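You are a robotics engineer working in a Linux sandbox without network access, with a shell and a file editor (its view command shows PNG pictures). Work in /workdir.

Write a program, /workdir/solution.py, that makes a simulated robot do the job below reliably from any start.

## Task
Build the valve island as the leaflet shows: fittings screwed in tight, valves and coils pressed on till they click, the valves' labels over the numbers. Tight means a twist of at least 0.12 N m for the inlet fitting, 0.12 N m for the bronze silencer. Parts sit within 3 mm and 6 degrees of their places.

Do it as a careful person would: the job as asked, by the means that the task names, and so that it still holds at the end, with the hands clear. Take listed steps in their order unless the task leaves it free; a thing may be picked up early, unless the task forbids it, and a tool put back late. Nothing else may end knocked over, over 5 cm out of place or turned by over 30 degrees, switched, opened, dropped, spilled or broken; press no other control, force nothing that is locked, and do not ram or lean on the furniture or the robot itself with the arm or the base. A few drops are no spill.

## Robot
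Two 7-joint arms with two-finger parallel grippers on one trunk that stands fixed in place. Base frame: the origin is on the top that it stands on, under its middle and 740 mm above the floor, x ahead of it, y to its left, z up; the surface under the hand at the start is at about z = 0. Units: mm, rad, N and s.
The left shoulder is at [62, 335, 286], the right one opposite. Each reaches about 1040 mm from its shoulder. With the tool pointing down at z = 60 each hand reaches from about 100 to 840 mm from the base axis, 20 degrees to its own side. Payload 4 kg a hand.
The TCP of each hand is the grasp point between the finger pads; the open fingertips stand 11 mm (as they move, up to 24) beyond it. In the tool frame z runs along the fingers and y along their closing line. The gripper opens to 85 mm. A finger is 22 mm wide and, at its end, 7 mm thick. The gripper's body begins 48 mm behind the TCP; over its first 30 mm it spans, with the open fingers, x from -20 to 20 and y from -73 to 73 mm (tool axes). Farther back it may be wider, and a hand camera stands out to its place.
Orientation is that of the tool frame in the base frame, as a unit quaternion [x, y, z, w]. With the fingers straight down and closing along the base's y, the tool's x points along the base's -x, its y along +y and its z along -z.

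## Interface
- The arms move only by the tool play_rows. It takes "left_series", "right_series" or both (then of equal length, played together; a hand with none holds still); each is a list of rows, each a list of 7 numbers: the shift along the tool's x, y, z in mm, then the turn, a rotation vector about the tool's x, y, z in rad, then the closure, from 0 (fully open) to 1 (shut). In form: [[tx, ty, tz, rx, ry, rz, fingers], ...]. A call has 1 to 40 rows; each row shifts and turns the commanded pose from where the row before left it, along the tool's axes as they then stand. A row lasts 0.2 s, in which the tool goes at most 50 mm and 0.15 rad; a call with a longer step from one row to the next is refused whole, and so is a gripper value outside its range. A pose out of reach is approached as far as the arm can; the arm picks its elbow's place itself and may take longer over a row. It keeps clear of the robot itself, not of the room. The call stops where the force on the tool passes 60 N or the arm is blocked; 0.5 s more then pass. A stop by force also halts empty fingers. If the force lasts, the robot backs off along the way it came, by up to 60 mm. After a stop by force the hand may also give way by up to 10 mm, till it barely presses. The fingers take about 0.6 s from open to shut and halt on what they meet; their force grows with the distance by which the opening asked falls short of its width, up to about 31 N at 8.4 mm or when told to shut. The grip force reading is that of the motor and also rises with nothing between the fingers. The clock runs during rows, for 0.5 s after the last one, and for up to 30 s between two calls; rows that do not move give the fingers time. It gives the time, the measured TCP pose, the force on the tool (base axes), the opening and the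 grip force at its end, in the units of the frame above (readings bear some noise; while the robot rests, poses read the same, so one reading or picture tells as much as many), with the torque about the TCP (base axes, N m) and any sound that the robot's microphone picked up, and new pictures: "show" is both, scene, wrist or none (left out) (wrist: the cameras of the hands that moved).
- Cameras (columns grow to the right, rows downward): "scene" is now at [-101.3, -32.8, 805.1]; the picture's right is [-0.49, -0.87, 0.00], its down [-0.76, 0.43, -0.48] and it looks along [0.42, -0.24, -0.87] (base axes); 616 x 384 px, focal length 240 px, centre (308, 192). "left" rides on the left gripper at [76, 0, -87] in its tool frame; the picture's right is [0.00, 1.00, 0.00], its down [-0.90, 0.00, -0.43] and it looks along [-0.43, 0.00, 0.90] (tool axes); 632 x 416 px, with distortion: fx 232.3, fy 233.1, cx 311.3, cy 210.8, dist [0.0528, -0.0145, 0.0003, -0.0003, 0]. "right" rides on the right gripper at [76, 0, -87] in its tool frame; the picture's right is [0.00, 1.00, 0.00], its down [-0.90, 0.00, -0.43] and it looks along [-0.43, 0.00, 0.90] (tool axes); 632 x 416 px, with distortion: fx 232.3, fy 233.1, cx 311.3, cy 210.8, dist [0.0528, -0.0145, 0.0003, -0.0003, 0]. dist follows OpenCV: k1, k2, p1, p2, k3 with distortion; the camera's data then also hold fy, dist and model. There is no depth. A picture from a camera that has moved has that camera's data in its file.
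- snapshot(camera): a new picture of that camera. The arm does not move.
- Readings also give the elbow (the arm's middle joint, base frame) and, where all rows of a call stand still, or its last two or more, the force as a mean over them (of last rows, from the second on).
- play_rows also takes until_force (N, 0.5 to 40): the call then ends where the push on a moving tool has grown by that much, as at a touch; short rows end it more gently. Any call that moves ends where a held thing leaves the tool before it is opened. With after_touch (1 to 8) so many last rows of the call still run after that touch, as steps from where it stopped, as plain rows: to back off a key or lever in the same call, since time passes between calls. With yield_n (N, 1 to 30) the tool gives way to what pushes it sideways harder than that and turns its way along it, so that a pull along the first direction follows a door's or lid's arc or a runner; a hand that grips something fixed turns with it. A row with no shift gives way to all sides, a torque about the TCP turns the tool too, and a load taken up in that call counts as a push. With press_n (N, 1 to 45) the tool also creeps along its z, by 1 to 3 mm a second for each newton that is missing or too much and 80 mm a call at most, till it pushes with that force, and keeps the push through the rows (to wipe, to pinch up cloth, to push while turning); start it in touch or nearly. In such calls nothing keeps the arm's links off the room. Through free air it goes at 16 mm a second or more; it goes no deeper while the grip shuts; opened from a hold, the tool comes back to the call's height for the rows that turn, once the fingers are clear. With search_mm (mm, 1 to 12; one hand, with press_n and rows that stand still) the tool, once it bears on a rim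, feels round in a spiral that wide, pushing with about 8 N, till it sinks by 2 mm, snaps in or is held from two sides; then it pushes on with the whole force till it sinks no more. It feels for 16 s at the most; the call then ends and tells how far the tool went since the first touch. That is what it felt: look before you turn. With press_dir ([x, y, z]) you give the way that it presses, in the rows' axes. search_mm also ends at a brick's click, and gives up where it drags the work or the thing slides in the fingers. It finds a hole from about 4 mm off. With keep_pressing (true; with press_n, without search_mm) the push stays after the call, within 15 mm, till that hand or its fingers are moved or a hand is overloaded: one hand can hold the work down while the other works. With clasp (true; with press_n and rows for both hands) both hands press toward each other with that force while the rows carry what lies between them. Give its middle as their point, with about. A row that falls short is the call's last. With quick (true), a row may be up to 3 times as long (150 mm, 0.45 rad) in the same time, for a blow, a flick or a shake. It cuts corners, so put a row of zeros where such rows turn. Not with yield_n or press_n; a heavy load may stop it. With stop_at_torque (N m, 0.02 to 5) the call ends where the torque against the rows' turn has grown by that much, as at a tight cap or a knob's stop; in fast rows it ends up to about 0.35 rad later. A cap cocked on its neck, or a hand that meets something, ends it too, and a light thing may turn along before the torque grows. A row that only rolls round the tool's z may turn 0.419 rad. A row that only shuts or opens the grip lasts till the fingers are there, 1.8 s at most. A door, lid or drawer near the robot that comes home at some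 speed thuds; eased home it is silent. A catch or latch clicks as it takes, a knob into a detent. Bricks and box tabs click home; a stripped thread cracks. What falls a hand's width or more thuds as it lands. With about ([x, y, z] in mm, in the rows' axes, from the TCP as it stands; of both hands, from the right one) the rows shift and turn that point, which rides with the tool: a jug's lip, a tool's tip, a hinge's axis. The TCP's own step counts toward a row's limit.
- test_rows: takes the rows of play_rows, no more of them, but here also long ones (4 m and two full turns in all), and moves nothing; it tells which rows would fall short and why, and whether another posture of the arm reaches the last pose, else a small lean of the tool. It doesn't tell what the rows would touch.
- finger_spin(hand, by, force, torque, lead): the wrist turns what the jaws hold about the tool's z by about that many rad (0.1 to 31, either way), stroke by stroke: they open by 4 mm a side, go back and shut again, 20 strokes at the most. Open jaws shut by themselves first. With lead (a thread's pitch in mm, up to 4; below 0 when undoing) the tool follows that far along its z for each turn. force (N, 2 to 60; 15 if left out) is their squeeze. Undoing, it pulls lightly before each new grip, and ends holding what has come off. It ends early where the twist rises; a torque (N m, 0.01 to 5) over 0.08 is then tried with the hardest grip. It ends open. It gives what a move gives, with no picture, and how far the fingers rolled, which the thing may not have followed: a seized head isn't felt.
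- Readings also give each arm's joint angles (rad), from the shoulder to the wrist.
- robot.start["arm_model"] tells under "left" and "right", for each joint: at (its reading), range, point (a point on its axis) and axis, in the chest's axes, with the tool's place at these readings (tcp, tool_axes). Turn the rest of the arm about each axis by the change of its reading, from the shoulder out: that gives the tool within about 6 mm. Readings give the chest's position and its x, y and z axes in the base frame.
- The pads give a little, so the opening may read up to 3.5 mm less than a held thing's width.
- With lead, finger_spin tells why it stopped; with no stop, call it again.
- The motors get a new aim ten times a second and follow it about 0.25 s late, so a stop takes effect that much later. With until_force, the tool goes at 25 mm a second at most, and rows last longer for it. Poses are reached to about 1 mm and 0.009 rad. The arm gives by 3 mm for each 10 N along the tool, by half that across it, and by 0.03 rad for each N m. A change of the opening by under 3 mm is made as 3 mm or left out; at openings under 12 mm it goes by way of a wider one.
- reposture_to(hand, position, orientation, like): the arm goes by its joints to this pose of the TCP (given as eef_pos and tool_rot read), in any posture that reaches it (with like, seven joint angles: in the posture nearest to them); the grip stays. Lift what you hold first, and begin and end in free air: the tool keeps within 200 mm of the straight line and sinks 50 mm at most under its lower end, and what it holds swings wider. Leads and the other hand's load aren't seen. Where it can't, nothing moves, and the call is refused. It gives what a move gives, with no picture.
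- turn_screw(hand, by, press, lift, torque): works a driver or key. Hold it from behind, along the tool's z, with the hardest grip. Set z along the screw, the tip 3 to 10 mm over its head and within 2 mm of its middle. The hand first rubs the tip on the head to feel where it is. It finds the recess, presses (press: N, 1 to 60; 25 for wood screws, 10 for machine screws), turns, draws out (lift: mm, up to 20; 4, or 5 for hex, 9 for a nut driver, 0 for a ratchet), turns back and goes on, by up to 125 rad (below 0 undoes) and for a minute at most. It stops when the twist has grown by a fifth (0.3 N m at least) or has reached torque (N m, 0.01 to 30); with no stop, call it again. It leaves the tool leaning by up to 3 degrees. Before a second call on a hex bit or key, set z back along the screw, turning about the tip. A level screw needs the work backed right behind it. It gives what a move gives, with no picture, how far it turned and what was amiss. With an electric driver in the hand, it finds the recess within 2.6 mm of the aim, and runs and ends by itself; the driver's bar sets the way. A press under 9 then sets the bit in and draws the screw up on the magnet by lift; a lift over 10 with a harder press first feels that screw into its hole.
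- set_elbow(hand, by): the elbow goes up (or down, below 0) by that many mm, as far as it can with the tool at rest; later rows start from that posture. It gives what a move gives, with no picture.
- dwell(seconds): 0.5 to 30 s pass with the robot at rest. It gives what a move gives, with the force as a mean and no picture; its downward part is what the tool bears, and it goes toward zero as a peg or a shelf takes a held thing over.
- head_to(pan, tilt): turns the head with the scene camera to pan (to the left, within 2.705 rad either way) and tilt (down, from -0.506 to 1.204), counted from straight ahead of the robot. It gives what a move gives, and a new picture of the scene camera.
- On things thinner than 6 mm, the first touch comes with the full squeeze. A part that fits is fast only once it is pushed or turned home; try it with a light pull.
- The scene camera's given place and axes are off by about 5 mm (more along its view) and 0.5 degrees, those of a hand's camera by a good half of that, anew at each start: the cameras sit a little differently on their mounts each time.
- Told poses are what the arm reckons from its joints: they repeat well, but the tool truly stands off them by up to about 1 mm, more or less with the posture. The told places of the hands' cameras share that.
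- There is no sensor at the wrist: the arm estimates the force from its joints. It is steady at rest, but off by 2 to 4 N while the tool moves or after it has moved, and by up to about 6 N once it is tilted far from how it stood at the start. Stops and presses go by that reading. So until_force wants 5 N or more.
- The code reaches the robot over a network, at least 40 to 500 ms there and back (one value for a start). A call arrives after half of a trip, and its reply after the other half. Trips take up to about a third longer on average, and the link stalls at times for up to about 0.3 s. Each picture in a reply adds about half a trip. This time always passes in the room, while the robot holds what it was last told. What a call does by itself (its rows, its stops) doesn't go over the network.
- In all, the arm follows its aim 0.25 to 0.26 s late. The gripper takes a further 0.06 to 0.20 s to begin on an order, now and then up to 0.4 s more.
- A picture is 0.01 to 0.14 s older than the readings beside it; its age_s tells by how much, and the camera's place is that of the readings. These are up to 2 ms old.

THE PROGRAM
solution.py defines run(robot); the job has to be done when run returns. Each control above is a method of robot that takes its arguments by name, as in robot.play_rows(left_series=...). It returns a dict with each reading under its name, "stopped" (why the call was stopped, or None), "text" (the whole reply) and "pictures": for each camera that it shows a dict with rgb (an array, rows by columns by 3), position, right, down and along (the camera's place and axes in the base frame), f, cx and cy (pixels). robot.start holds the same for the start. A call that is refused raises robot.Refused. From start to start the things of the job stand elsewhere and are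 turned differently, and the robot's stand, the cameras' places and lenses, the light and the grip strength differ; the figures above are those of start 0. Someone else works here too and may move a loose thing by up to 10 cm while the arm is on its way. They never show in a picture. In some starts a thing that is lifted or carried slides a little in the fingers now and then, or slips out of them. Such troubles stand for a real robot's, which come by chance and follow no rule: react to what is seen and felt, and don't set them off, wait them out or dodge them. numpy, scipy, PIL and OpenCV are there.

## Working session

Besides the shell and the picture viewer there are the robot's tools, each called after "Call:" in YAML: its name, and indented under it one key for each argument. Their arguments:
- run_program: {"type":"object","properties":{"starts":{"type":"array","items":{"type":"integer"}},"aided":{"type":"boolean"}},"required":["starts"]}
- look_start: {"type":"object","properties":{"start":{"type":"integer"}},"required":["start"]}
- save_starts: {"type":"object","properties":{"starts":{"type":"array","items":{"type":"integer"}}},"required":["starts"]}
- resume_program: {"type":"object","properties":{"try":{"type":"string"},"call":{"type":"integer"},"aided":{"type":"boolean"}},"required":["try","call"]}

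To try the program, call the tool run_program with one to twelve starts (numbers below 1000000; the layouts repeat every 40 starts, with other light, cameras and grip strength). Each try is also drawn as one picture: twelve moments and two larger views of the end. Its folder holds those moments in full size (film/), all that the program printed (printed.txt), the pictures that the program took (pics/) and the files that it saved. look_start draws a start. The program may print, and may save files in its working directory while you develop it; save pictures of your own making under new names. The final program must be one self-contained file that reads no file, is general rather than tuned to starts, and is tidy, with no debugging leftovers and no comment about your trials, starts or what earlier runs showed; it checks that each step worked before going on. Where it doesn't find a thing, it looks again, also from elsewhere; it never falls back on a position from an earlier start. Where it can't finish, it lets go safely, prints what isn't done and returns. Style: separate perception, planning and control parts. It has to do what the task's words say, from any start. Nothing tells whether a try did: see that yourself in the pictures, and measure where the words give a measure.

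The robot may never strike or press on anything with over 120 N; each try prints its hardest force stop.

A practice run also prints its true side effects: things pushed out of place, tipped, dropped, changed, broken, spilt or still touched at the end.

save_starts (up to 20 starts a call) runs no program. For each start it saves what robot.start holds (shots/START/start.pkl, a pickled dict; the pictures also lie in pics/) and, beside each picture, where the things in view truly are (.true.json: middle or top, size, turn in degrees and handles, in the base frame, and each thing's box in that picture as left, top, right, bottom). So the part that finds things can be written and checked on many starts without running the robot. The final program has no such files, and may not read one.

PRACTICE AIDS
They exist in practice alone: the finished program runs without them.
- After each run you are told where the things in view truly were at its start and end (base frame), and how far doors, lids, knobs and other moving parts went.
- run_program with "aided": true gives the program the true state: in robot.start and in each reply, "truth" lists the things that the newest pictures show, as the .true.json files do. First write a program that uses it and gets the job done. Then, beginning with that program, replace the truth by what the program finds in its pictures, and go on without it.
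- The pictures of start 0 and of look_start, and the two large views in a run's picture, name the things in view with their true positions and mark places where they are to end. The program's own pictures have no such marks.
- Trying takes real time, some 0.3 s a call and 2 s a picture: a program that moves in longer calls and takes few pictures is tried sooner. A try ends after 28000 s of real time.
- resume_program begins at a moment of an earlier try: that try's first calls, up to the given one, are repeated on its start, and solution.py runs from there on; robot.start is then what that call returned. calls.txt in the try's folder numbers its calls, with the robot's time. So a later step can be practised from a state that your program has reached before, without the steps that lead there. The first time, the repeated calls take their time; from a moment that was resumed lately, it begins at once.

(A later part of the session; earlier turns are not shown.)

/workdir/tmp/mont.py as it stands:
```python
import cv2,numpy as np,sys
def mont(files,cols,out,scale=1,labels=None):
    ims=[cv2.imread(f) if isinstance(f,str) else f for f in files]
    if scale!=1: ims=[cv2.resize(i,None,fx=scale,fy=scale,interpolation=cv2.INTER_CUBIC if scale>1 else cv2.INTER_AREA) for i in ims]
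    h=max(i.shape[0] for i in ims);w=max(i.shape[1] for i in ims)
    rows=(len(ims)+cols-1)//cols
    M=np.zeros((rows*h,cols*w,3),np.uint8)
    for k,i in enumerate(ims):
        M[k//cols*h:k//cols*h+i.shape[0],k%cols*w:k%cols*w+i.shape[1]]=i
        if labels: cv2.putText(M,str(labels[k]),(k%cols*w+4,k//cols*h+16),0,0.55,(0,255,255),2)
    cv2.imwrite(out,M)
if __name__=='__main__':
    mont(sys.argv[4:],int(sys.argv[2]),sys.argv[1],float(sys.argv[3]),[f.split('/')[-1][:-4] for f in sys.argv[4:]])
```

```bash
cd /workdir && for s in 127 125; do echo == $s;  grep -E '^(TAKE|PUT|>>|SEARCH)|FALLEN|HEMMED' runs/032_start$s/log.txt | cut -c1-200 | uniq -c | tail -22; done
```

```text
== 127
      1 >> The rear coil at station 2 is fitted.
      1 TAKE coil [ 326.7 -702.2    0. ] z[0.0, 0.0, 1.0] x58 right tool [ 331.8 -705.1   32. ] z[-0.22, 0.13, -0.97] x-30 w 22 16 -> seat [ 291.4 -410.9   56. ] label inf cpu 188
      1 PUT coil [ 291.6 -411.8   56. ] z[0.0, 0.0, 1.0] x-0 tool [ 297.  -414.9   87.2] z[-0.22, 0.13, -0.97] x-30 rear coil at station 3
      1 >> The rear coil at station 3 is fitted.
      1 TAKE coil [  85.8 -671.9    0. ] z[0.0, 0.0, 1.0] x4 right tool [  91.  -674.8   32. ] z[-0.22, 0.13, -0.97] x-30 w 22 16 -> seat [ 239.4 -410.9   56. ] label inf cpu 190
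      1 PUT coil [ 239.8 -411.2   56. ] z[0.0, 0.0, 1.0] x-0 tool [ 245.  -414.    92.2] z[-0.22, 0.13, -0.97] x-30 front coil at station 3
      1 >> The front coil at station 3 is fitted.
      1 TAKE coil [ 328.2 -819.7    0. ] z[0.0, 0.0, 1.0] x2 right tool [ 325.3 -824.8   32. ] z[0.13, 0.22, -0.97] x-120 w 22 16 -> seat [ 291.4 -448.9   56. ] label inf cpu 192
      1 PUT coil [ 291.4 -449.5   56. ] z[0.0, 0.0, 1.0] x90 tool [ 296.8 -452.6   87.5] z[-0.22, 0.13, -0.97] x-30 rear coil at station 4
      1 >> The rear coil at station 4 is fitted.
      1 TAKE coil [ 592.3 -656.6    0. ] z[0.0, 0.0, 1.0] x-3 right tool [ 589.3 -661.7   32. ] z[0.13, 0.22, -0.97] x-120 w 22 16 -> seat [ 291.4 -486.9   56. ] label inf cpu 195
      1 >> Setback: the right hand fell short: stopped in row 4 (right hand): the held thing left the tool; the commanded pose is now the measured one
      1 SEARCH coil
      1 TAKE coil [ 491.5 -830.4    0. ] z[0.0, 0.0, 1.0] x-63 right tool [ 486.4 -833.4   32. ] z[0.22, 0.13, -0.97] x-150 w 22 16 -> seat [ 291.4 -486.9   56. ] label inf cpu 197
      1 PUT coil [ 291.9 -487.3   56. ] z[0.0, 0.0, 1.0] x90 tool [ 294.7 -492.2   87.6] z[-0.13, 0.22, -0.97] x-60 rear coil at station 5
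      1 >> The rear coil at station 5 is fitted.
      1 TAKE coil [ 232.  -857.3    0. ] z[0.0, 0.0, 1.0] x54 right tool [ 226.9 -860.3   32. ] z[0.22, 0.13, -0.97] x-150 w 22 16 -> seat [ 291.4 -524.9   56. ] label inf cpu 200
      1 PUT coil [ 291.8 -524.9   56. ] z[0.0, 0.0, 1.0] x60 tool [ 291.8 -531.1   87.8] z[0.0, 0.26, -0.97] x-90 rear coil at station 6
      1 >> The rear coil at station 6 is fitted.
     24 >> Setback: no coil can be brought to its seat
      1 >> Gave up: too many setbacks with the front coil at station 6
      1 >> Not done: front coil at station 6
== 125
      1 >> The white valve at station 2 is fitted.
      1 TAKE blue valve [211.1 457.1  10. ] z[0.11, 0.99, 0.0] x-6 left tool [191.  510.2  28.4] z[-0.06, -0.57, -0.82] x-96 w 9 16 -> upright [315. 395.   0.] label 1.5 cpu 95
      1 PUT blue valve [315. 395.   0.] z[0.0, 0.0, 1.0] x30 tool [301.6 365.2  50.5] z[-0.41, 0.71, -0.57] x-60 None
      1 TAKE blue valve [315. 396.   0.] z[0.0, 0.0, 1.0] x29 left tool [320.1 399.   38.3] z[-0.23, -0.13, -0.97] x29 w 20 16 -> seat [267.6  90.5  30. ] label 1.5 cpu 100
      1 PUT blue valve [266.3  89.6  30. ] z[0.0, 0.0, 1.0] x-1 tool [273.6  89.6  68.1] z[-0.26, 0.0, -0.97] x-1 blue valve at station 3
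      1 >> Setback: the blue valve did not click
      1 PUT blue valve [266.5  89.6  30. ] z[0.0, 0.0, 1.0] x-1 tool [274.   89.7  68.5] z[-0.26, 0.0, -0.97] x-1 blue valve at station 3
      1 >> Setback: the blue valve did not click
      1 PUT blue valve [375. 325.   0.] z[0.0, 0.0, 1.0] x30 tool [381.4 328.8  37.7] z[-0.22, -0.13, -0.97] x30 None
      1 TAKE blue valve [376.1 325.6   0. ] z[0.0, 0.0, 1.0] x30 left tool [376.1 325.6  39.3] z[0.0, 0.0, -1.0] x30 w 20 16 -> seat [267.6  90.5  30. ] label 2.5 cpu 107
      1 PUT blue valve [268.2  89.8  30. ] z[0.0, 0.0, 1.0] x-0 tool [268.5  89.8  69.8] z[-0.0, 0.0, -1.0] x-0 blue valve at station 3
      1 >> Setback: the blue valve did not click
      1 PUT blue valve [268.4  89.7  30. ] z[0.0, 0.0, 1.0] x-0 tool [268.4  89.9  68.4] z[0.0, -0.0, -1.0] x-0 blue valve at station 3
      1 >> Setback: the blue valve did not click
      1 PUT blue valve [  45. -175.    0.] z[0.0, 0.0, 1.0] x-30 tool [  45.2 -174.9   38.1] z[0.0, -0.0, -1.0] x-30 None
      1 TAKE blue valve [  45.9 -175.1    0. ] z[0.0, 0.0, 1.0] x-30 left tool [  45.9 -175.1   39.3] z[0.0, 0.0, -1.0] x150 w 20 16 -> seat [267.6  90.5  30. ] label 1.5 cpu 114
      1 >> Setback: the left hand fell short: stopped in row 4 (left hand): the held thing left the tool; the commanded pose is now the measured one
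      1 SEARCH blue valve
      1 TAKE blue valve [  41.9 -188.    10. ] z[-0.62, -0.78, 0.0] x-38 right tool [ -15.  -218.    22.5] z[0.56, 0.71, -0.42] x52 w 9 7 -> upright [115. 135.   0.] label 0.0 cpu 121
     16 >> Setback: the right hand fell short: out of reach
      1 >> Gave up: too many setbacks with the blue valve at station 3
      1 >> Not done: blue valve at station 3, yellow valve at station 4, green valve at station 5, orange valve at station 6, rear coil at station 1, front coil at station 1, rear coil at station 2, rear coil
```

```bash
cd /workdir && n=$(grep -n -m1 'TAKE blue' runs/032_start125/log.txt | cut -d: -f1); sed -n "$((n-22)),$((n+75))p" runs/032_start125/log.txt | cut -c1-175; cat tmp/lib.py tmp/ds.py | head -90
```

```text
  403 view l [349.2 323.6 207.1] cpu 91
  404 1213 play l [395.2 325.6  84.4] w 36.0 F [0.0, 0.6, -0.9]
  405 1216 play l [382.8 325.   38.1] w 36.0 F [1.3, -0.2, -1.5] {'until_force': 7}
  406 1218 play l [382.8 325.   38.1] w 20.2 F [1.6, -0.2, -1.4]
  407 1219 play l [383.1 325.4 103.6] w 20.2 F [0.3, 1.1, -2.9]
  408 1221 repo l [272.5 128.7 173.4] w 20.2 F [1.3, -0.9, -3.1]
  409 1222 play l [273.2 128.4 133.1] w 20.2 F [1.7, 0.4, -0.7]
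  410 view l [222.9 128.1 238.9] cpu 92
    in hand [-0.6  0.1  0.5] tip 0 paint 0.87 edge 0.46 share 1.00
    place off [-2.5 -1.1  0. ]
PUT white valve [265.3 127.4  30. ] z[0.0, 0.0, 1.0] x-0 tool [270.4 127.2  68.8] z[-0.26, 0.0, -0.97] x180 white valve at station 2
  411 1224 play l [269.9 127.  121.9] w 20.2 F [0.3, -0.1, -1.8]
  412 1226 play l [270.3 127.4  89. ] w 20.2 F [0.4, -0.2, -3.3]
  413 1227 play l [270.  127.1  74.8] w 20.2 F [0.1, 0.9, 1.1] {'until_force': 7} stopped in row 6 (left hand): the force on the tool changed by as much as was asked; the comm
  414 1229 play l [270.2 127.   73.4] w 20.2 F [-0.8, 0.9, -1.1] {'until_force': 7} stopped in row 3 (left hand): the force on the tool changed by as much as was asked; the co
  415 1230 play l [270.3 127.   72.3] w 20.2 F [-3.2, 3.0, 24.7] {'press_n': 27}
  416 1233 play l [270.4 127.4  67.9] w 20.2 F [-4.7, -5.1, 27.4] {'press_n': 27} {'heard': 'snap'}
  417 1235 play l [270.3 127.2  67.9] w 20.2 F [-0.1, 0.6, 2.6] {'press_n': 3}
  418 1236 play l [270.4 127.2  67.9] w 27.4 F [0.1, 0.1, -1.2]
  419 1237 play l [287.7 126.8 130.4] w 27.4 F [1.4, 0.6, -2.5]
  420 view l [237.7 126.5 236.4] cpu 93
>> The white valve at station 2 is fitted.
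TAKE blue valve [211.1 457.1  10. ] z[0.11, 0.99, 0.0] x-6 left tool [191.  510.2  28.4] z[-0.06, -0.57, -0.82] x-96 w 9 16 -> upright [315. 395.   0.] label 1.5 cpu 95
  422 1241 play l [287.5 126.7 129.9] w 24.1 F [1.5, 0.5, -2.0]
  423 1246 repo l [195.5 547.4 121.3] w 24.1 F [2.2, 0.2, -1.3]
  424 1247 play l [194.9 547.   81.6] w 24.1 F [2.1, 0.0, -1.6]
  425 view l [194.3 536.4 198.3] cpu 95
  426 1249 play l [193.7 534.1  67.6] w 24.1 F [1.5, 1.6, -0.7]
  427 1252 play l [191.1 507.2  28. ] w 24.1 F [1.0, 1.0, -1.4] {'until_force': 7}
  428 1253 play l [191.2 507.2  28. ] w 8.6 F [1.2, 1.0, -1.4]
  429 1254 play l [190.8 507.6  93.8] w 8.6 F [2.4, 1.0, -3.6]
  430 1264 repo l [301.9 366.2 355.6] w 8.6 F [-0.9, 1.7, -3.4]
  431 1267 play l [301.  366.1 114.7] w 8.6 F [-0.7, 0.2, -1.7]
  432 view l [360.  265.4 104.1] cpu 97
    in hand [-0.6 -0.5  1. ] tip 0 paint 0.79 edge 0.61 share 0.97
    place off [0. 0. 0.]
PUT blue valve [315. 395.   0.] z[0.0, 0.0, 1.0] x30 tool [301.6 365.2  50.5] z[-0.41, 0.71, -0.57] x-60 None
  433 1269 play l [301.3 365.1 103.4] w 8.6 F [-1.1, 1.0, -3.5]
  434 1270 play l [301.3 365.8  63.8] w 8.6 F [-0.8, 1.4, -2.3]
  435 1272 play l [301.5 365.4  50.9] w 8.6 F [-0.9, 1.2, -1.0] {'until_force': 7} stopped in row 5 (left hand): the force on the tool changed by as much as was asked; the com
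  436 1273 play l [301.5 365.3  50.8] w 8.6 F [-0.9, 0.5, 4.4] {'until_force': 7}
  437 1275 play l [301.6 365.2  50.8] w 15.5 F [-1.1, 1.0, -1.2]
  438 1276 play l [328.1 318.5  86. ] w 15.5 F [0.3, 1.3, -2.2]
  439 view l [386.7 217.6  75.1] cpu 98
TAKE blue valve [315. 396.   0.] z[0.0, 0.0, 1.0] x29 left tool [320.1 399.   38.3] z[-0.23, -0.13, -0.97] x29 w 20 16 -> seat [267.6  90.5  30. ] label 1.5 cpu 100
  441 1279 play l [328.1 318.6  85.7] w 35.6 F [0.4, 1.1, -2.1]
  442 1280 play l [327.6 318.5 126.1] w 35.6 F [-1.2, 0.3, -2.8]
  443 1283 repo l [334.6 407.5 101.2] w 35.6 F [0.5, 0.1, -1.4]
  444 view l [418.  455.3 168.2] cpu 100
  445 1284 play l [331.9 403.4  84.9] w 35.6 F [1.2, 0.5, -1.3]
  446 1288 play l [320.7 397.   38.1] w 35.6 F [0.9, -0.4, -1.3] {'until_force': 7}
  447 1289 play l [320.8 397.1  38.1] w 20.2 F [1.3, 0.2, -1.7]
  448 1290 play l [321.1 396.9 103.1] w 20.2 F [0.1, 0.6, -3.1]
  449 1294 repo l [272.6  90.6 172.7] w 20.2 F [-0.1, 0.8, -2.7]
  450 1295 play l [272.9  91.1 132.7] w 20.2 F [0.1, -0.8, -2.8]
  451 view l [369.4  91.3 199.3] cpu 101
    in hand [-1.7  0.1  0.4] tip -0 paint 0.84 edge 0.61 share 1.00
    place off [-1.3 -0.9  0. ]
PUT blue valve [266.3  89.6  30. ] z[0.0, 0.0, 1.0] x-1 tool [273.6  89.6  68.1] z[-0.26, 0.0, -0.97] x-1 blue valve at station 3
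  452 1297 play l [273.6  90.1 121.1] w 20.2 F [0.3, -0.2, -1.6]
  453 1298 play l [273.6  89.6  88.4] w 20.2 F [0.1, 0.6, -1.9]
  454 1300 play l [273.8  89.8  74.9] w 20.2 F [0.5, 0.7, -1.2] {'until_force': 7} stopped in row 6 (left hand): the force on the tool changed by as much as was asked; the com
  455 1301 play l [273.7  89.7  74.9] w 20.2 F [0.5, 1.0, -1.5] {'until_force': 7} stopped in row 3 (left hand): the force on the tool changed by as much as was asked; the com
  456 1303 play l [274.   89.6  74.8] w 20.2 F [-2.6, 4.2, 26.7] {'press_n': 27}
  457 1305 play l [273.9  90.2  74.9] w 20.2 F [-2.7, -3.4, 25.4] {'press_n': 27}
  458 1308 play l [274.1  89.   74.8] w 20.2 F [-0.5, 9.7, 27.4] {'press_n': 27}
  459 1312 play l [274.3  90.7  75. ] w 20.2 F [-3.7, -9.2, 26.1] {'press_n': 27}
  460 1318 play l [275.1  85.1  74.9] w 20.2 F [0.3, 10.6, 27.0] {'press_n': 27}
  461 1322 play l [276.1  86.2  74.8] w 20.2 F [-8.7, -5.6, 26.4] {'press_n': 27}
  462 1326 play l [275.3  86.4  74.9] w 20.2 F [8.8, -2.0, 23.8] {'press_n': 27}
  463 1328 play l [275.5  86.3  74.8] w 20.2 F [-2.2, -1.7, 33.5] {'press_n': 34}
  464 1331 play l [275.4  86.9  74.8] w 20.2 F [-2.6, -8.7, 33.9] {'press_n': 34}
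  465 1334 play l [275.6  86.1  74.7] w 20.2 F [-0.8, 4.4, 34.7] {'press_n': 34}
  466 1338 play l [276.   93.2  74.5] w 20.2 F [-0.7, -3.8, 32.3] {'press_n': 34}
  467 1344 play l [276.   84.   74.1] w 20.2 F [1.0, 6.6, 30.8] {'press_n': 34}
  468 1347 play l [276.7  84.9  74.2] w 20.2 F [-8.9, -7.7, 32.9] {'press_n': 34}
  469 1352 play l [276.2  85.1  74.1] w 20.2 F [6.7, -4.7, 32.0] {'press_n': 34}
  470 1354 play l [270.9  90.1  72.3] w 20.2 F [-3.7, -3.9, 1.8] {'press_n': 3}
>> Setback: the blue valve did not click
  471 1355 play l [272.7  90.  128.9] w 20.2 F [-0.1, 0.9, -3.3]
  472 1356 repo l [275.5  90.5 133.1] w 20.2 F [-0.2, 0.9, -3.5]
  473 view l [371.8  89.9 199.9] cpu 103
    in hand [-0.2  0.1  0.5] tip -0 paint 0.86 edge 0.61 share 1.00
    place off [-1.2 -0.8  0. ]
PUT blue valve [266.5  89.6  30. ] z[0.0, 0.0, 1.0] x-1 tool [274.   89.7  68.5] z[-0.26, 0.0, -0.97] x-1 blue valve at station 3
  474 1358 play l [273.7  89.4 121.4] w 20.2 F [0.1, -0.4, -2.1]
  475 1360 play l [273.7  90.4  88.8] w 20.2 F [0.0, 0.4, -3.5]
  476 1362 play l [274.4  89.5  73.7] w 20.2 F [-0.5, 0.7, -1.4] {'until_force': 7} stopped in row 6 (left hand): the force on the tool changed by as much as was asked; the co
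  477 1363 play l [274.5  89.5  73.7] w 20.2 F [-0.7, 0.3, -1.2] {'until_force': 7} stopped in row 2 (left hand): the force on the tool changed by as much as was asked; the co
  478 1364 play l [274.7  89.5  73.6] w 20.2 F [-3.7, 3.4, 24.4] {'press_n': 27}
  479 1367 play l [274.8  90.   73.6] w 20.2 F [-3.7, -3.1, 25.5] {'press_n': 27}
  480 1370 play l [274.9  89.1  73.6] w 20.2 F [-1.7, 8.5, 25.6] {'press_n': 27}
  481 1374 play l [274.9  90.3  74. ] w 20.2 F [-4.0, -9.1, 26.9] {'press_n': 27}
  482 1379 play l [275.1  85.3  73.7] w 20.2 F [-1.5, 8.4, 26.2] {'press_n': 27}
  483 1383 play l [276.   86.3  73.8] w 20.2 F [-9.5, -5.2, 25.8] {'press_n': 27}
  484 1387 play l [275.1  86.4  73.8] w 20.2 F [5.2, -2.2, 25.3] {'press_n': 27}
  485 1390 play l [275.5  86.3  73.7] w 20.2 F [-2.4, -2.1, 32.2] {'press_n': 34}
  486 1392 play l [275.5  86.9  73.7] w 20.2 F [-4.1, -9.3, 33.0] {'press_n': 34}
import glob,os
for _f in sorted(glob.glob('/workdir/dev/p[0-9]*.py')):
    exec(compile(open(_f).read(),_f,'exec'))
import pickle
from mont import mont
def L(f): return pickle.load(open(f,'rb'))
def gam(i,g=0.6): return (255*(np.clip(i,0,255)/255.)**g).astype(np.uint8)
def toolpose(last,h): return pose(Rotation.from_quat(last[h+'_tool_rot']).as_matrix(),last[h+'_eef_pos'])
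def overlay(view,items,zoom=4,crop=None,pad=12,g=0.7):
    pts=[]
    for shape,T in items:
        i=shape.edges_seen(carry(inverse(T),view.eye)); P=carry(T,shape.edge[i]); P=P[view.shows(P,skip=shape)]; pts.append(view.project(P))
    allp=np.vstack(pts) if pts else np.zeros((0,2))
    if crop is None:
        if len(allp)==0: crop=(0,0,*view.size)
        else:
            a=np.maximum(allp.min(0)-pad,0).astype(int); b=np.minimum(allp.max(0)+pad,view.size).astype(int); crop=(*a,*b)
    im=gam(view.rgb[crop[1]:crop[3],crop[0]:crop[2],::-1],g)
    if zoom>20: zoom=zoom/max(im.shape[:2])
    im=cv2.resize(im,None,fx=zoom,fy=zoom,interpolation=cv2.INTER_CUBIC)
    for p in allp:
        q=np.round((p-crop[:2]+0.5)*zoom-0.5).astype(int)
        if 0<=q[0]<im.shape[1] and 0<=q[1]<im.shape[0]: im[q[1]:q[1]+1+(zoom>1.9),q[0]:q[0]+1+(zoom>1.9)]=(255,0,255)
    return im
np.set_printoptions(precision=2,suppress=True,linewidth=170)
def ortho(view,T,xs,ys,z,res):
    # picture: up = +x, right = -y of frame T
    a=np.arange(xs[1],xs[0],-res); b=np.arange(ys[1],ys[0],-res)
    A,B=np.meshgrid(a,b,indexing='ij'); P=carry(T,np.dstack([A,B,np.full(A.shape,z)]))
    m=view.project(P).astype(np.float32)
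    return cv2.remap(view.rgb,m,None,cv2.INTER_LINEAR)[...,::-1].astype(np.uint8).copy()
def truth(s):
    import json
    th={}
    for c in ['scene','left','right']:
        for t in json.load(open(f'/workdir/shots/{s}/pics/000_{c}.true.json'))['things']: th[(t['name'],tuple(t['centre']))]=t
    return list(th.values())
def V(f):
    d=L(f); d['pic']['rgb']=cv2.imdecode(d['pic']['rgb'],1); return d
def arms_of(s):
    st=L(f'/workdir/shots/{s%40}/start.pkl'); chest=pose(np.array(st["chest axes"]).T, st["chest position"])
    return {h:Arm(st['arm_model'][h],chest) for h in HANDS}
import sys,time; sys.path.insert(0,'/workdir/tmp')
from lib import *
KIND={k.name:k for k in NEEDED}; KIND['solenoid coil']=COIL; KIND['bronze silencer']=SILENCER
def body_of(arms): return [(MAST,np.eye(4))]+[(COLUMN,shift(*a.foot)) for a in arms.values()]
def mkview(d,arms,things=()):
    bl=[(hand_outline(round(d['width'])),d['tool'])]+body_of(arms)+[l for h,a in arms.items() for l in a.outline(d['joints'][h],12)[:3]]
    return View(d['pic'],d['camera'],bl,things,d['mat'])
def build(run):
    s=int(run.split('start')[1]); arms=arms_of(s); fs=sorted(glob.glob(run+'/v*.pkl')); ds=[V(f) for f in fs]
    M=ds[-1]['manifold']; vs=[mkview(d,arms,[(MANIFOLD,M)]) for d in ds]
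    things={}
    for k,d in enumerate(ds):
        for t in d['truth']:
            if t['name'] in KIND: things.setdefault((t['name'],tuple(t['centre'])),[t,[]])[1].append(k)
    out=[]
    for (name,c),(t,ks) in things.items():
        kind=KIND[name]; c=np.array(c); 
        moved=NEEDED[kind]==1 and sum(n==name for n,_ in things)>1
        cand=[k for k in (ks if moved else range(len(ds))) if vs[k].shows(c[None])[0] and vs[k].frames(c,25)]
        cand=sorted(cand,key=lambda k: vs[k].scale(c))[:3]
        if not cand: continue
        best=(0,None)
        for resting in kind.rests:
            if kind is COIL and resting is not kind.rests[0]: continue
            if kind.family=='valve' and (rest_of(resting)=='upright')!=(c[2]>15): continue
            if kind.family=='fitting' and rest_of(resting)!='lying': continue
            for yaw in ([0] if kind is COIL else np.arange(36)*10*DEG):
              for roll in ([0,20,40] if kind.family=='fitting' else [0]):
                T=turn(Z,yaw)@resting@turn(Z,roll*DEG); T=shift(*((c-carry(T,kind.shape.middle))*(1,1,0)))@T
                sc=sum(edge_support(vs[k],kind.shape,T) for k in cand[:1])
                T=refine([(vs[k],kind.shape,np.eye(4)) for k in cand[:2]],lambda v: shift(*(c+(*v[:2],0)))@turn(Z,v[2])@shift(*-c)@T,(1.5,1.5,0.1),(4,2.5,1.5))
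                sc=np.mean([edge_support(vs[k],kind.shape,T) for k in cand])
                if sc>best[0]: best=(sc,T)
        out.append(dict(name=kind.name,c=c,T=best[1],sup=best[0],views=ks if moved else None,yaw=t['yaw']))
    return dict(run=run,s=s,fs=fs,M=M,things=out)
if __name__=='__main__':
    from multiprocessing import Pool
    cv2.setNumThreads(1)
    R=Pool(2).map(build,sorted(glob.glob('runs/017*')))
    pickle.dump(R,open('tmp/ds.pkl','wb'))
    for r in R: print(r['s'],len(r['things']),' '.join('%s:%.2f/%.1f'%(t['name'][:2],t['sup'],np.linalg.norm((carry(t['T'],KIND[t['name']].shape.middle)-t['c'])[:2])) for t in r['things']))
def bench_of(d,arms):
    b=Bench(body_of(arms)); b.manifold=d['manifold']; b.rack=d['rack']; b.ceiling=d['ceiling'].astype(np.float32); b.bare=d['bare'].copy(); b.sharpness=d['sharp'].astype(float)
    if 'seen' in d: b.seen=d['seen'].copy()
    SE={s.name:s for s in SEATS}
    for name,T,seat,hand,label,scale in d['parts']:
        p=Part(type('S',(),dict(kind=KIND[name],pose=T,scale=scale,merit=1))); p.seat=SE.get(seat); p.hand=hand; p.label=label; b.parts.append(p)
    return b
```

```bash
cd /workdir && ls && ls runs | tail -30 && wc -l dev/*.py && cat build.sh
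```

```text
__pycache__
build.sh
dev
pics
runs
shots
solution.py
start0
tmp
027_start6506
027_start68
028_start156
028_start160
028_start69
028_start70
028_start71
028_start72
028_start73
028_start74
028_start75
028_start77
028_start78
028_start96
029_start5016
029_start5029
030_start5029
031_start5016
032_start110
032_start111
032_start114
032_start121
032_start123
032_start125
032_start126
032_start127
032_start132
032_start133
032_start135
032_start79
    31 dev/e1.py
    39 dev/e2.py
    24 dev/e3.py
     9 dev/e4.py
    23 dev/e5.py
    22 dev/e6.py
    30 dev/g1.py
   114 dev/p0_basics.py
   143 dev/p1_shapes.py
   261 dev/p2_things.py
   465 dev/p3_view.py
   344 dev/p4_bench.py
   528 dev/p5_plan.py
   185 dev/p6_control.py
   433 dev/p7_job.py
    44 dev/x0.py
    67 dev/x1.py
    94 dev/z_debug.py
  2856 total
#!/bin/sh
# ./build.sh [debug]
cd /workdir
cat dev/p[0-9]*.py > solution.py
[ "$1" = debug ] && cat dev/z_debug.py >> solution.py
python3 -m py_compile solution.py
```

```bash
cd /workdir && cat dev/p0*.py dev/p1*.py dev/p2*.py
```

```text
"""Builds the valve island: fittings screwed in, valves and coils pressed on.

The parts of this file, in order: geometry, shapes, perception, planning, control, the job.
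Units are mm, rad and N. A pose is a 4 x 4 matrix that maps a thing's frame into the base frame.
"""
from collections import Counter, namedtuple
from contextlib import suppress
from copy import copy
from functools import cached_property, lru_cache
from itertools import islice, product

import cv2
import numpy as np
from scipy.ndimage import gaussian_filter
from scipy.sparse.csgraph import dijkstra
from scipy.spatial.transform import Rotation

# ======================================================================================
# Geometry
# ======================================================================================

X, Y, Z = np.eye(3)
DEG = np.pi / 180


def unit(v):
    v = np.asarray(v, float)
    return v / np.maximum(np.linalg.norm(v, axis=-1, keepdims=True), 1e-12)


def pose(axes=None, origin=(0, 0, 0)):
    T = np.eye(4)
    if axes is not None:
        T[:3, :3] = axes
    T[:3, 3] = origin
    return T


def shift(x=0.0, y=0.0, z=0.0):
    return pose(None, (x, y, z))


def turn(axis, angle):
    return pose(cv2.Rodrigues(np.asarray(axis, float) * angle)[0])


def twist(motion):
    """The pose for a shift (first three numbers) and a rotation vector (last three)."""
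    motion = np.asarray(motion, float)
    return pose(cv2.Rodrigues(motion[3:].copy())[0], motion[:3])


def inverse(T):
    return pose(T[:3, :3].T, -T[:3, :3].T @ T[:3, 3])


def carry(T, points):
    return np.asarray(points, float) @ T[:3, :3].T + T[:3, 3]


def aim(z, x, origin=(0, 0, 0)):
    """The pose with this z axis whose x axis is nearest to x."""
    z = unit(z)
    x = unit(np.asarray(x, float) - z * np.dot(x, z))
    return pose(np.column_stack([x, np.cross(z, x), z]), origin)


def heading(angle):
    return np.array([np.cos(angle), np.sin(angle), 0.0])


def bearing(v):
    return float(np.arctan2(v[1], v[0]))


def rotation_between(A, B):
    """The rotation vector, in A's axes, that turns pose A into pose B."""
    return Rotation.from_matrix(A[:3, :3].T @ B[:3, :3]).as_rotvec()


def angle_between(A, B):
    return float(np.linalg.norm(rotation_between(A, B)))


def distance(A, B):
    return float(np.linalg.norm(A[:3, 3] - B[:3, 3]))


def blend(A, B, share):
    """The pose that share of the way from A to B."""
    T = A @ turn(rotation_between(A, B), share)
    T[:3, 3] = A[:3, 3] + share * (B[:3, 3] - A[:3, 3])
    return T


def raised(T, height):
    return shift(z=height) @ T


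def ground(centre, reach, spacing, z=0.0):
    """A square grid of points on a level."""
    steps = np.arange(-reach, reach + spacing / 2, spacing)
    return np.stack(np.meshgrid(centre[0] + steps, centre[1] + steps, z, indexing="ij"), -1)[:, :, 0]


def lattice(*spans):
    """All the rows of values from minus to plus each span's reach, in that span's steps."""
    return np.array(list(product(*(np.arange(-reach, reach + step / 2, step) for reach, step in spans))))


def wrap(angle):
    return (angle + np.pi) % (2 * np.pi) - np.pi


# ======================================================================================
# Shapes: what the things look like and how much room they take
# ======================================================================================

class Solid:
    """A convex piece between two level rings of corners, each in anticlockwise order."""

    def __init__(self, low, high, paint=None, smooth=False, top_paint=None, lines="all"):
        """lines tells which of its edges pictures are searched for: all, outline, top or none."""
        self.low, self.high = np.asarray(low, float), np.asarray(high, float)
        self.paint, self.top_paint, self.smooth, self.lines = paint, top_paint, smooth, lines
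        self.sides = unit(np.cross(np.roll(self.low, -1, 0) - self.low, self.high - self.low))
        self.normals = np.vstack([self.sides, -Z, Z])
        self.offsets = np.r_[(self.sides * self.low).sum(1), -self.low[0, 2], self.high[0, 2]]

    def edges(self):
        """Each edge's two ends, the normals of its two faces, and whether it is a crease."""
        for k, side in enumerate(self.sides):
            following, crease = (k + 1) % len(self.sides), self.lines != "outline"
            if self.lines != "none":
                yield self.high[k], self.high[following], side, Z, crease
            if self.lines in ("all", "outline"):
                yield self.low[k], self.low[following], side, -Z, crease
                yield self.low[k], self.high[k], side, self.sides[k - 1], crease and not self.smooth

    def skin(self, spacing):
        """Points spread evenly over the faces, each with its normal and its paint."""
        height = self.high[0, 2] - self.low[0, 2]
        lengths = np.linalg.norm(np.roll(self.low, -1, 0) - self.low, axis=1)
        marks = np.r_[0, np.cumsum(lengths)]
        for way, share in product(marks[-1] * middles(marks[-1], spacing), middles(height, spacing)):
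            k = np.searchsorted(marks, way) - 1
            ring = self.low + share * (self.high - self.low)
            step = (ring[(k + 1) % len(ring)] - ring[k]) * (way - marks[k]) / lengths[k]
            yield ring[k] + step, self.sides[k], self.paint
        top_paint = self.paint if self.top_paint is None else self.top_paint
        for ring, normal, paint in ((self.low, -Z, self.paint), (self.high, Z, top_paint)):
            start, size = ring.min(0), np.ptp(ring, axis=0)
            for a, b in product(middles(size[0], spacing), middles(size[1], spacing)):
                point = start + size * (a, b, 0)
                if (self.normals @ point - self.offsets).max() < 1e-6:
                    yield point, normal, paint


def middles(length, spacing):
    """The middles, as shares of a length, of its equal pieces of about that spacing."""
    count = max(1, int(length / spacing + 0.537))
    return (np.arange(count) + 0.5) / count


def circle(radius, z, at=(0, 0), corners=20):
    angles = np.arange(corners) * 2 * np.pi / corners
    return np.column_stack([at[0] + radius * np.cos(angles), at[1] + radius * np.sin(angles),
                            np.full(corners, z)])


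def rectangle(xs, ys, z):
    (left, right), (near, far) = sorted(xs), sorted(ys)
    return [(left, near, z), (right, near, z), (right, far, z), (left, far, z)]


def box(xs, ys, zs, paint=None, **style):
    return Solid(*(rectangle(xs, ys, z) for z in zs), paint, **style)


def centred_box(length, width, zs, paint=None, **style):
    return box((-length / 2, length / 2), (-width / 2, width / 2), zs, paint, **style)


def rod(radii, zs, paint=None, at=(0, 0), **style):
    radii = np.broadcast_to(radii, 2)
    return Solid(circle(radii[0], zs[0], at), circle(radii[1], zs[1], at), paint, True, **style)


def hexagon(flats, zs, paint):
    return Solid(*(circle(flats / np.sqrt(3), z, corners=6) for z in zs), paint)


class Shape:
    """Solids in one frame, with rings drawn on their top faces and spots of other paint."""

    def __init__(self, solids, rings=(), spots=(), spacing=2.5, grain=4.0):
        self.solids = solids
        self.normals = np.vstack([solid.normals for solid in solids])
        self.offsets = np.concatenate([solid.offsets for solid in solids])
        self.starts = np.cumsum([0] + [len(solid.offsets) for solid in solids[:-1]])
        self.corners = np.vstack([ring for solid in solids for ring in (solid.low, solid.high)])
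        self.middle = (self.corners.min(0) + self.corners.max(0)) / 2
        self.radius = np.linalg.norm(self.corners - self.middle, axis=1).max()
        edges = [edge for solid in solids for edge in solid.edges()]
        edges += [(a, b, Z, Z, True) for ring in rings for a, b in zip(ring, np.roll(ring, -1, 0))]
        marks = [(a + share * (b - a), unit(b - a), first, second, crease)
                 for a, b, first, second, crease in edges
                 for share in middles(np.linalg.norm(b - a), spacing)]
        if marks:
            self.edge, self.tangent, self.first, self.second, self.crease = map(np.array, zip(*marks))
        marks = [(*mark, k) for k, solid in enumerate(solids) if solid.paint for mark in solid.skin(grain) if mark[2]]
        if marks:
            outer = self.depth(np.array([mark[0] + 0.3 * mark[1] for mark in marks])) > 0
            marks = [mark for mark, keep in zip(marks, outer) if keep] + [(*spot, len(solids)) for spot in spots]
            self.skin, self.facing, self.paint, self.piece = map(np.array, zip(*marks))

    def depth(self, points):
        """About how far each point is outside the shape; below zero inside it."""
        heights = points @ self.normals.T - self.offsets
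        return np.maximum.reduceat(heights, self.starts, axis=-1).min(-1)

    def hides(self, points, eye, margin=-0.15):
        """Whether the shape, grown by the margin, is in the way from the eye to each point."""
        room = self.offsets + margin - self.normals @ eye
        rate = (points - eye) @ self.normals.T
        share = room / np.where(np.abs(rate) < 1e-9, 1e-9, rate)
        enter = np.maximum.reduceat(np.where(rate < -1e-9, share, 0), self.starts, axis=1)
        leave = np.minimum.reduceat(np.where(rate < -1e-9, 1, share), self.starts, axis=1)
        return (enter < np.minimum(leave, 1)).any(1)

    def edges_seen(self, eye):
        """The indices of the edge points that show from this eye."""
        sight = eye - self.edge
        first, second = (sight * self.first).sum(1) > 0, (sight * self.second).sum(1) > 0
        index = np.flatnonzero((first ^ second) | (self.crease & first))
        return index[~self.hides(self.edge[index], eye)]

    def outline_seen(self, eye, gap):
        """Points that show from this eye just outside the shape's outline."""
        sight = unit(eye - self.edge)
        first, second = (sight * self.first).sum(1), (sight * self.second).sum(1)
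        outward = unit(np.abs(second)[:, None] * self.first + np.abs(first)[:, None] * self.second)
        beyond = (self.edge + gap * outward - 60 * sight)[first * second < 0]
        return beyond[~self.hides(beyond, eye, gap / 2)]

    def skin_seen(self, eye):
        """The indices of the surface points that show from this eye, and their weights.

        A point counts by how squarely it shows, and for more on a small piece.
        """
        square = (unit(eye - self.skin) * self.facing).sum(1)
        index = np.flatnonzero(square > 0.15)
        index = index[~self.hides(self.skin[index], eye)]
        areas = np.bincount(self.piece[index], square[index])
        return index, square[index] / np.sqrt(areas[self.piece[index]] + 3)


# --- The work -------------------------------------------------------------------------
# The manifold's frame: origin on the bench under its middle, x away from the numbers,
# y towards the inlet. A part's frame: origin under its foot, z up as it is fitted; a
# valve's label is at its -x end.

DECK = 30.0
PIN_X, PIN_HEIGHT = (-20.0, 8.0), 6.5
STATION_Y = [38.0 * (2.5 - k) for k in range(6)]
INLET_PORT, EXHAUST_PORTS = (0.0, 143.0), [(25.0, -143.0), (-25.0, -143.0)]
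RACK_TOP, RACK_HOLES = 12.0, [(0.0, y) for y in (-55.0, 0.0, 55.0)]
VALVE_TOP, STEM_TOP, STEM_X = 26.0, 47.0, 26.0
COIL_HEIGHT = 22.0
THREAD = 8.0

# The leaflet: the valves from station 1 to 6, each with its number of stems.
VALVE_ROW = [("red", 2), ("white", 1), ("blue", 2), ("yellow", 1), ("green", 1), ("orange", 2)]

MANIFOLD = Shape(
    [centred_box(90, 326, (0, DECK), "pale", lines="top"), centred_box(96, 356, (0, 6), lines="none")]
    + [rod((4.0, 3.3), (DECK, DECK + PIN_HEIGHT - 0.3), None, at, lines="outline")
       for at in product(PIN_X, STATION_Y)],
    rings=[circle(6.7, DECK - 0.9, at) for at in [INLET_PORT] + EXHAUST_PORTS], spacing=4, grain=12)
RACK = Shape(
    [centred_box(36, 156, (0, RACK_TOP), "slate", lines="top"), centred_box(40, 176, (0, 3), lines="none")],
    rings=[circle(6.8, RACK_TOP, at) for at in RACK_HOLES], spacing=3, grain=8)
VALVE_BODY = Shape([centred_box(82, 20, (0, VALVE_TOP))], spacing=1000)


class Kind:
    """A sort of part.

    rests lists its poses on the bench, and guises those of them that look different;
    mark is the solid whose paint tells it best.
    """

    def __init__(self, name, family, shape, mark, rests, paints, stems=()):
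        self.name, self.family, self.shape, self.mark = name, family, shape, mark
        self.rests, self.paints, self.stems = rests, paints, stems
        self.guises = rests[:2] if len(stems) == 2 else rests
        self.mark_middle = (mark.low.mean(0) + mark.high.mean(0)) / 2

    def turned_guises(self, step):
        """Each guise at every bearing that looks different, so many degrees apart, with the guise's number."""
        for number, resting in enumerate(self.guises):
            is_round = self.family != "valve" and rest_of(resting) != "lying"
            for yaw in [0] if is_round else np.arange(0, 360, step) * DEG:
                yield number, yaw, turn(Z, yaw) @ resting


def rest_of(T):
    return "upright" if T[2, 2] > 0.7 else "inverted" if T[2, 2] < -0.7 else "lying"


def valve_kind(colour, count):
    """Either end may have the label, so they have no paint; the stems mirror the body."""
    paint, stems = "pale" if colour == "white" else colour, (STEM_X, -STEM_X)[:count]
    solids = [centred_box(82, 20, (0, 8), "pale"), centred_box(82, 20, (8, VALVE_TOP), paint)]
    solids += [centred_box(83, 17, (10, 24), lines="none")]
    solids += [rod(4.4, (VALVE_TOP, STEM_TOP - 1), f"pale {paint}", (x, 0), lines="outline") for x in stems]
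    lying = [shift(z=10) @ turn(X, side * 90 * DEG) @ shift(z=-17) for side in (1, -1)]
    return Kind(colour + " valve", "valve", Shape(solids), solids[1], [np.eye(4)] + lying, (paint,), stems)


def fitting_kind(name, nut_paint, head, droop, paints):
    solids = [rod(6, (0, THREAD), "bronze", lines="outline"), hexagon(20, (THREAD, 20), nut_paint)] + head
    lying = shift(z=11.5) @ turn(Y, 90 * DEG + droop) @ shift(z=-20)
    on_head = shift(z=head[-1].high[0, 2]) @ turn(X, np.pi)
    return Kind(name, "fitting", Shape(solids, spacing=2, grain=3.5), head[-1], [np.eye(4), lying, on_head], paints)


def coil_kind():
    ring = [(point, Z, "pale mat") for point in circle(7.4, COIL_HEIGHT, corners=12)]
    bore = [(point, Z, "dark") for point in circle(2.5, COIL_HEIGHT, corners=5)]
    solids = [rod(10.7, (0, COIL_HEIGHT), "dark slate", top_paint="", lines="outline"),
              rod(11.05, (13.5, 18.5), "bronze pale", top_paint="", lines="none")]
    shape = Shape(solids, [circle(9.45, COIL_HEIGHT), circle(5.45, COIL_HEIGHT)], ring + bore, 2, 4.4)
    lying = shift(z=10.7) @ turn(Y, 90 * DEG) @ shift(z=-COIL_HEIGHT / 2)
    on_head = shift(z=COIL_HEIGHT) @ turn(X, np.pi)
    return Kind("coil", "coil", shape, solids[0], [np.eye(4), lying, on_head], ("dark", "pale bronze"))


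VALVES = [valve_kind(colour, count) for colour, count in VALVE_ROW]
INLET = fitting_kind("inlet fitting", "pale slate", [rod(9.5, (20, 32), "pale"), rod(9.7, (32, 36), "blue")],
                     0.0, ("pale", "blue"))
SILENCER = fitting_kind("silencer", "bronze", [rod((8.7, 7.7), (20, 43.5), "bronze")], 7 * DEG, ("bronze",))
COIL = coil_kind()

Seat = namedtuple("Seat", "name kind place")
"""Where a part belongs, in the manifold's frame."""

# The seats in the order of the leaflet's steps.
SEATS = [
    Seat("inlet fitting", INLET, shift(*INLET_PORT, DECK - THREAD)),
    *(Seat(f"silencer {k + 1}", SILENCER, shift(*port, DECK - THREAD)) for k, port in enumerate(EXHAUST_PORTS)),
    *(Seat(f"{kind.name} at station {k + 1}", kind, shift(0, STATION_Y[k], DECK)) for k, kind in enumerate(VALVES)),
    *(Seat(f"{'rear' if x > 0 else 'front'} coil at station {k + 1}", COIL, shift(x, STATION_Y[k], DECK + VALVE_TOP))
      for k, kind in enumerate(VALVES) for x in kind.stems),
]
NEEDED = Counter(seat.kind for seat in SEATS)


# --- The robot ------------------------------------------------------------------------

HANDS = ("left", "right")
FULL_OPENING = 85
HAND_CAMERA = aim((-0.430, 0, 0.903), Y, (76.35, 0, -86.8))
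PALM = [box((-20, 20), (-45, 45), (-95, -47)), rod(41, (-170, -88)),
        box((-57, -30), (-20, 20), (-118, -73))]
CAMERA_BODY = [box((67, 104), (-14, 14), (-112, -73)), box((35, 91), (-47, 47), (-162, -132))]
MAST_RINGS = np.linspace(rectangle((-40, 15), (-17, 17), 110), rectangle((-150, -65), (-17, 17), 650), 5)
MAST = Shape([rod(53, (0, 48)), rod(47, (48, 66)), box((-125, 75), (-29, 29), (86, 110)),
              *map(Solid, MAST_RINGS, MAST_RINGS[1:])], spacing=1000)
COLUMN = Shape([rod(48, (0, 335))], spacing=1000)


def finger_reach(width):
    """How far the fingertips stand beyond the TCP at this opening."""
    return np.sqrt(57.5 ** 2 - (width / 2 - 5.5) ** 2) - 33.0


def fingers(width, pieces):
    """Boxes for both fingers; a piece is its half width, its span outward and its span up."""
    tip = finger_reach(width)
    return [box((-half, half), side * (width / 2 + np.array(out)), (tip - up[1], tip - up[0]))
            for side in (1, -1) for half, out, up in pieces]


@lru_cache(maxsize=None)
def finger_outline(width):
    """The fingers and the palm without the linkage, which hides little of a held part."""
    pieces = [(11, (0, 7), (0, 37.5)), (7, (7, 13), (7, 26)), (14, (4, 22), (26, 44))]
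    return Shape(fingers(width, pieces) + PALM, spacing=1000)


@lru_cache(maxsize=None)
def hand_solids(width):
    solids, tip, gap = list(finger_outline(width).solids), finger_reach(width), width / 2
    for side in (1, -1):
        knuckle = side * np.array([15, 62 + gap / 7])
        solids += [box((-19, 19), (side * max(gap - 14, 3), side * (gap + 16)), (-92, tip - 40)),
                   box((-13, 13), knuckle, (-96, tip - 82)),
                   Solid(rectangle((-13, 13), knuckle, tip - 82),
                         rectangle((-13, 13), (side * (gap + 8), side * (gap + 32)), tip - 44))]
    return solids


@lru_cache(maxsize=None)
def hand_outline(width):
    """The hand as it blocks its own camera."""
    return Shape(hand_solids(width), spacing=1000)


def pads(width):
    """The finger pads as the hand's camera sees them."""
    solids = []
    for pad in fingers(width, [(10.8, (0.1, 6.8), (4.0, 38.0))]):
        tip = pad.high * (0.7, 1, 1) + (0, 0, 3.0)
        solids += [pad, Solid(pad.high, tip, lines="outline")]
    return Shape(solids, spacing=2)


def ball_angles(turns, sign):
    """The angles about z, y and z that make up these rotations; the middle one has that sign."""
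    return np.column_stack([np.arctan2(sign * turns[:, 1, 2], sign * turns[:, 0, 2]),
                            sign * np.arccos(np.clip(turns[:, 2, 2], -1, 1)),
                            np.arctan2(sign * turns[:, 2, 1], -sign * turns[:, 2, 0])])


class Arm:
    """The kinematics of one arm, for many postures at once."""

    LINKS = ((0, 1, 48), (1, 3, 52), (3, 5, 48), (5, 6, 44), (6, 7, 95))

    def __init__(self, model, chest):
        self.at = np.array(model["at"])
        self.limits = np.array(model["range"])
        self.points = carry(chest, model["point"])
        self.axes = unit(np.array(model["axis"]) @ chest[:3, :3].T)
        x, _, z = model["tool_axes"]
        self.tool = chest @ aim(z, x, model["tcp"])
        self.foot = self.points[0] * (1, 1, 0)
        (tool,), (points,), (axes,) = self.forward(np.zeros(7))
        self.signs = np.sign(axes.sum(1))
        self.shoulder = self.foot + Z * points[1, 2]
        self.lengths = np.diff([points[1, 2], points[3, 2], points[5, 2], tool[2, 3]])
        self.mounting = tool[:3, :3]

    def forward(self, joints):
        """The tool poses, and the points and directions of the joints' axes."""
        joints = np.atleast_2d(joints)
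        R, t = np.broadcast_to(np.eye(3), (len(joints), 3, 3)), np.zeros((len(joints), 3))
        points, axes = [], []
        for point, axis, angle in zip(self.points, self.axes, (joints - self.at).T[:, :, None, None]):
            points.append(R @ point + t)
            axes.append(R @ axis)
            K = np.cross(np.eye(3), axis)
            R = R @ (np.eye(3) + np.sin(angle) * K + (1 - np.cos(angle)) * (K @ K))
            t = points[-1] - R @ point
        T = np.tile(np.eye(4), (len(joints), 1, 1))
        T[:, :3, :3], T[:, :3, 3] = R, t
        return T @ self.tool, np.stack(points, 1), np.stack(axes, 1)

    def backward(self, tools, swivel, wrist):
        """The joint angles for tool poses, not numbers where those are too far or too near.

        swivel is the elbow's angle from its highest place, wrist the sign of the wrist's bend.
        """
        upper, fore, hand = self.lengths
        span = tools[:, :3, 3] - hand * tools[:, :3, 2] - self.shoulder
        far, along = np.linalg.norm(span, axis=1, keepdims=True), unit(span)
        cosine = (upper ** 2 + far ** 2 - fore ** 2) / (2 * upper * far)
        cosine = np.where(np.abs(cosine) < 1, cosine, np.nan)
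        up, swivel = unit(Z - along * along[:, 2:]), np.reshape(swivel, (-1, 1))
        out = up * np.cos(swivel) + np.cross(along, up) * np.sin(swivel)
        first = along * cosine + out * np.sqrt(1 - cosine ** 2)
        second, hinge = (span - upper * first) / fore, np.cross(out, along)
        above, below = (np.stack([np.cross(hinge, link), hinge, link], -1) for link in (first, second))
        rest = below.transpose(0, 2, 1) @ tools[:, :3, :3] @ self.mounting.T
        return self.signs * np.column_stack([
            ball_angles(above, np.where(above[:, 2, 0] < 0, 1, -1)),
            np.arccos(np.clip((first * second).sum(1), -1, 1)), ball_angles(rest, wrist)])

    def swivel(self, joints):
        """The elbow's angle from its highest place."""
        points = self.forward(joints)[1][0]
        along, elbow = unit(points[5] - points[1]), points[3] - points[1]
        up = unit(Z - along * along[2])
        return np.arctan2(elbow @ np.cross(along, up), elbow @ up)

    def allows(self, joints, slack):
        return ((joints > self.limits[:, 0] + slack) & (joints < self.limits[:, 1] - slack)).all(-1)

    def hanging(self, towards, reach, height, roll):
        """The posture with the tool pointing down at that bearing, reach and height from the foot."""
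        tool = aim(-Z, Y, self.foot + reach * heading(towards) + height * Z)
        return np.r_[self.backward(tool[None], 0, 1)[0, :6], roll]

    def parked(self, joints):
        """The posture in which the arm waits, out at its own side."""
        return self.hanging(np.sign(self.foot[1]) * 125 * DEG, 330, 360, np.clip(joints[6], -2.5, 2.5))

    @cached_property
    def vias(self):
        """High postures by way of which the arm may get from one posture to another."""
        return [self.hanging(towards * DEG, reach, height, 0) for towards in range(-140, 141, 35)
                for reach, height in ((170, 380), (360, 360), (330, 180), (520, 360))]

    def outline(self, joints, margin):
        """The links, and last the hand, as shapes with their poses."""
        (tool,), (points,), _ = self.forward(joints)
        points = np.vstack([self.foot, points[1:], tool[:3, 3] - 60 * tool[:3, 2]])
        return [(link_shape(round(np.linalg.norm(points[b] - points[a]), -1), radius + margin),
                 aim(points[b] - points[a], (0.6, 0.7, 0.01), points[a])) for a, b, radius in self.LINKS]


@lru_cache(maxsize=None)
def link_shape(length, radius):
    ends = [circle(1.05 * radius, z, corners=10) for z in (-radius, length + radius)]
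    return Shape([Solid(*ends, lines="none")])
```

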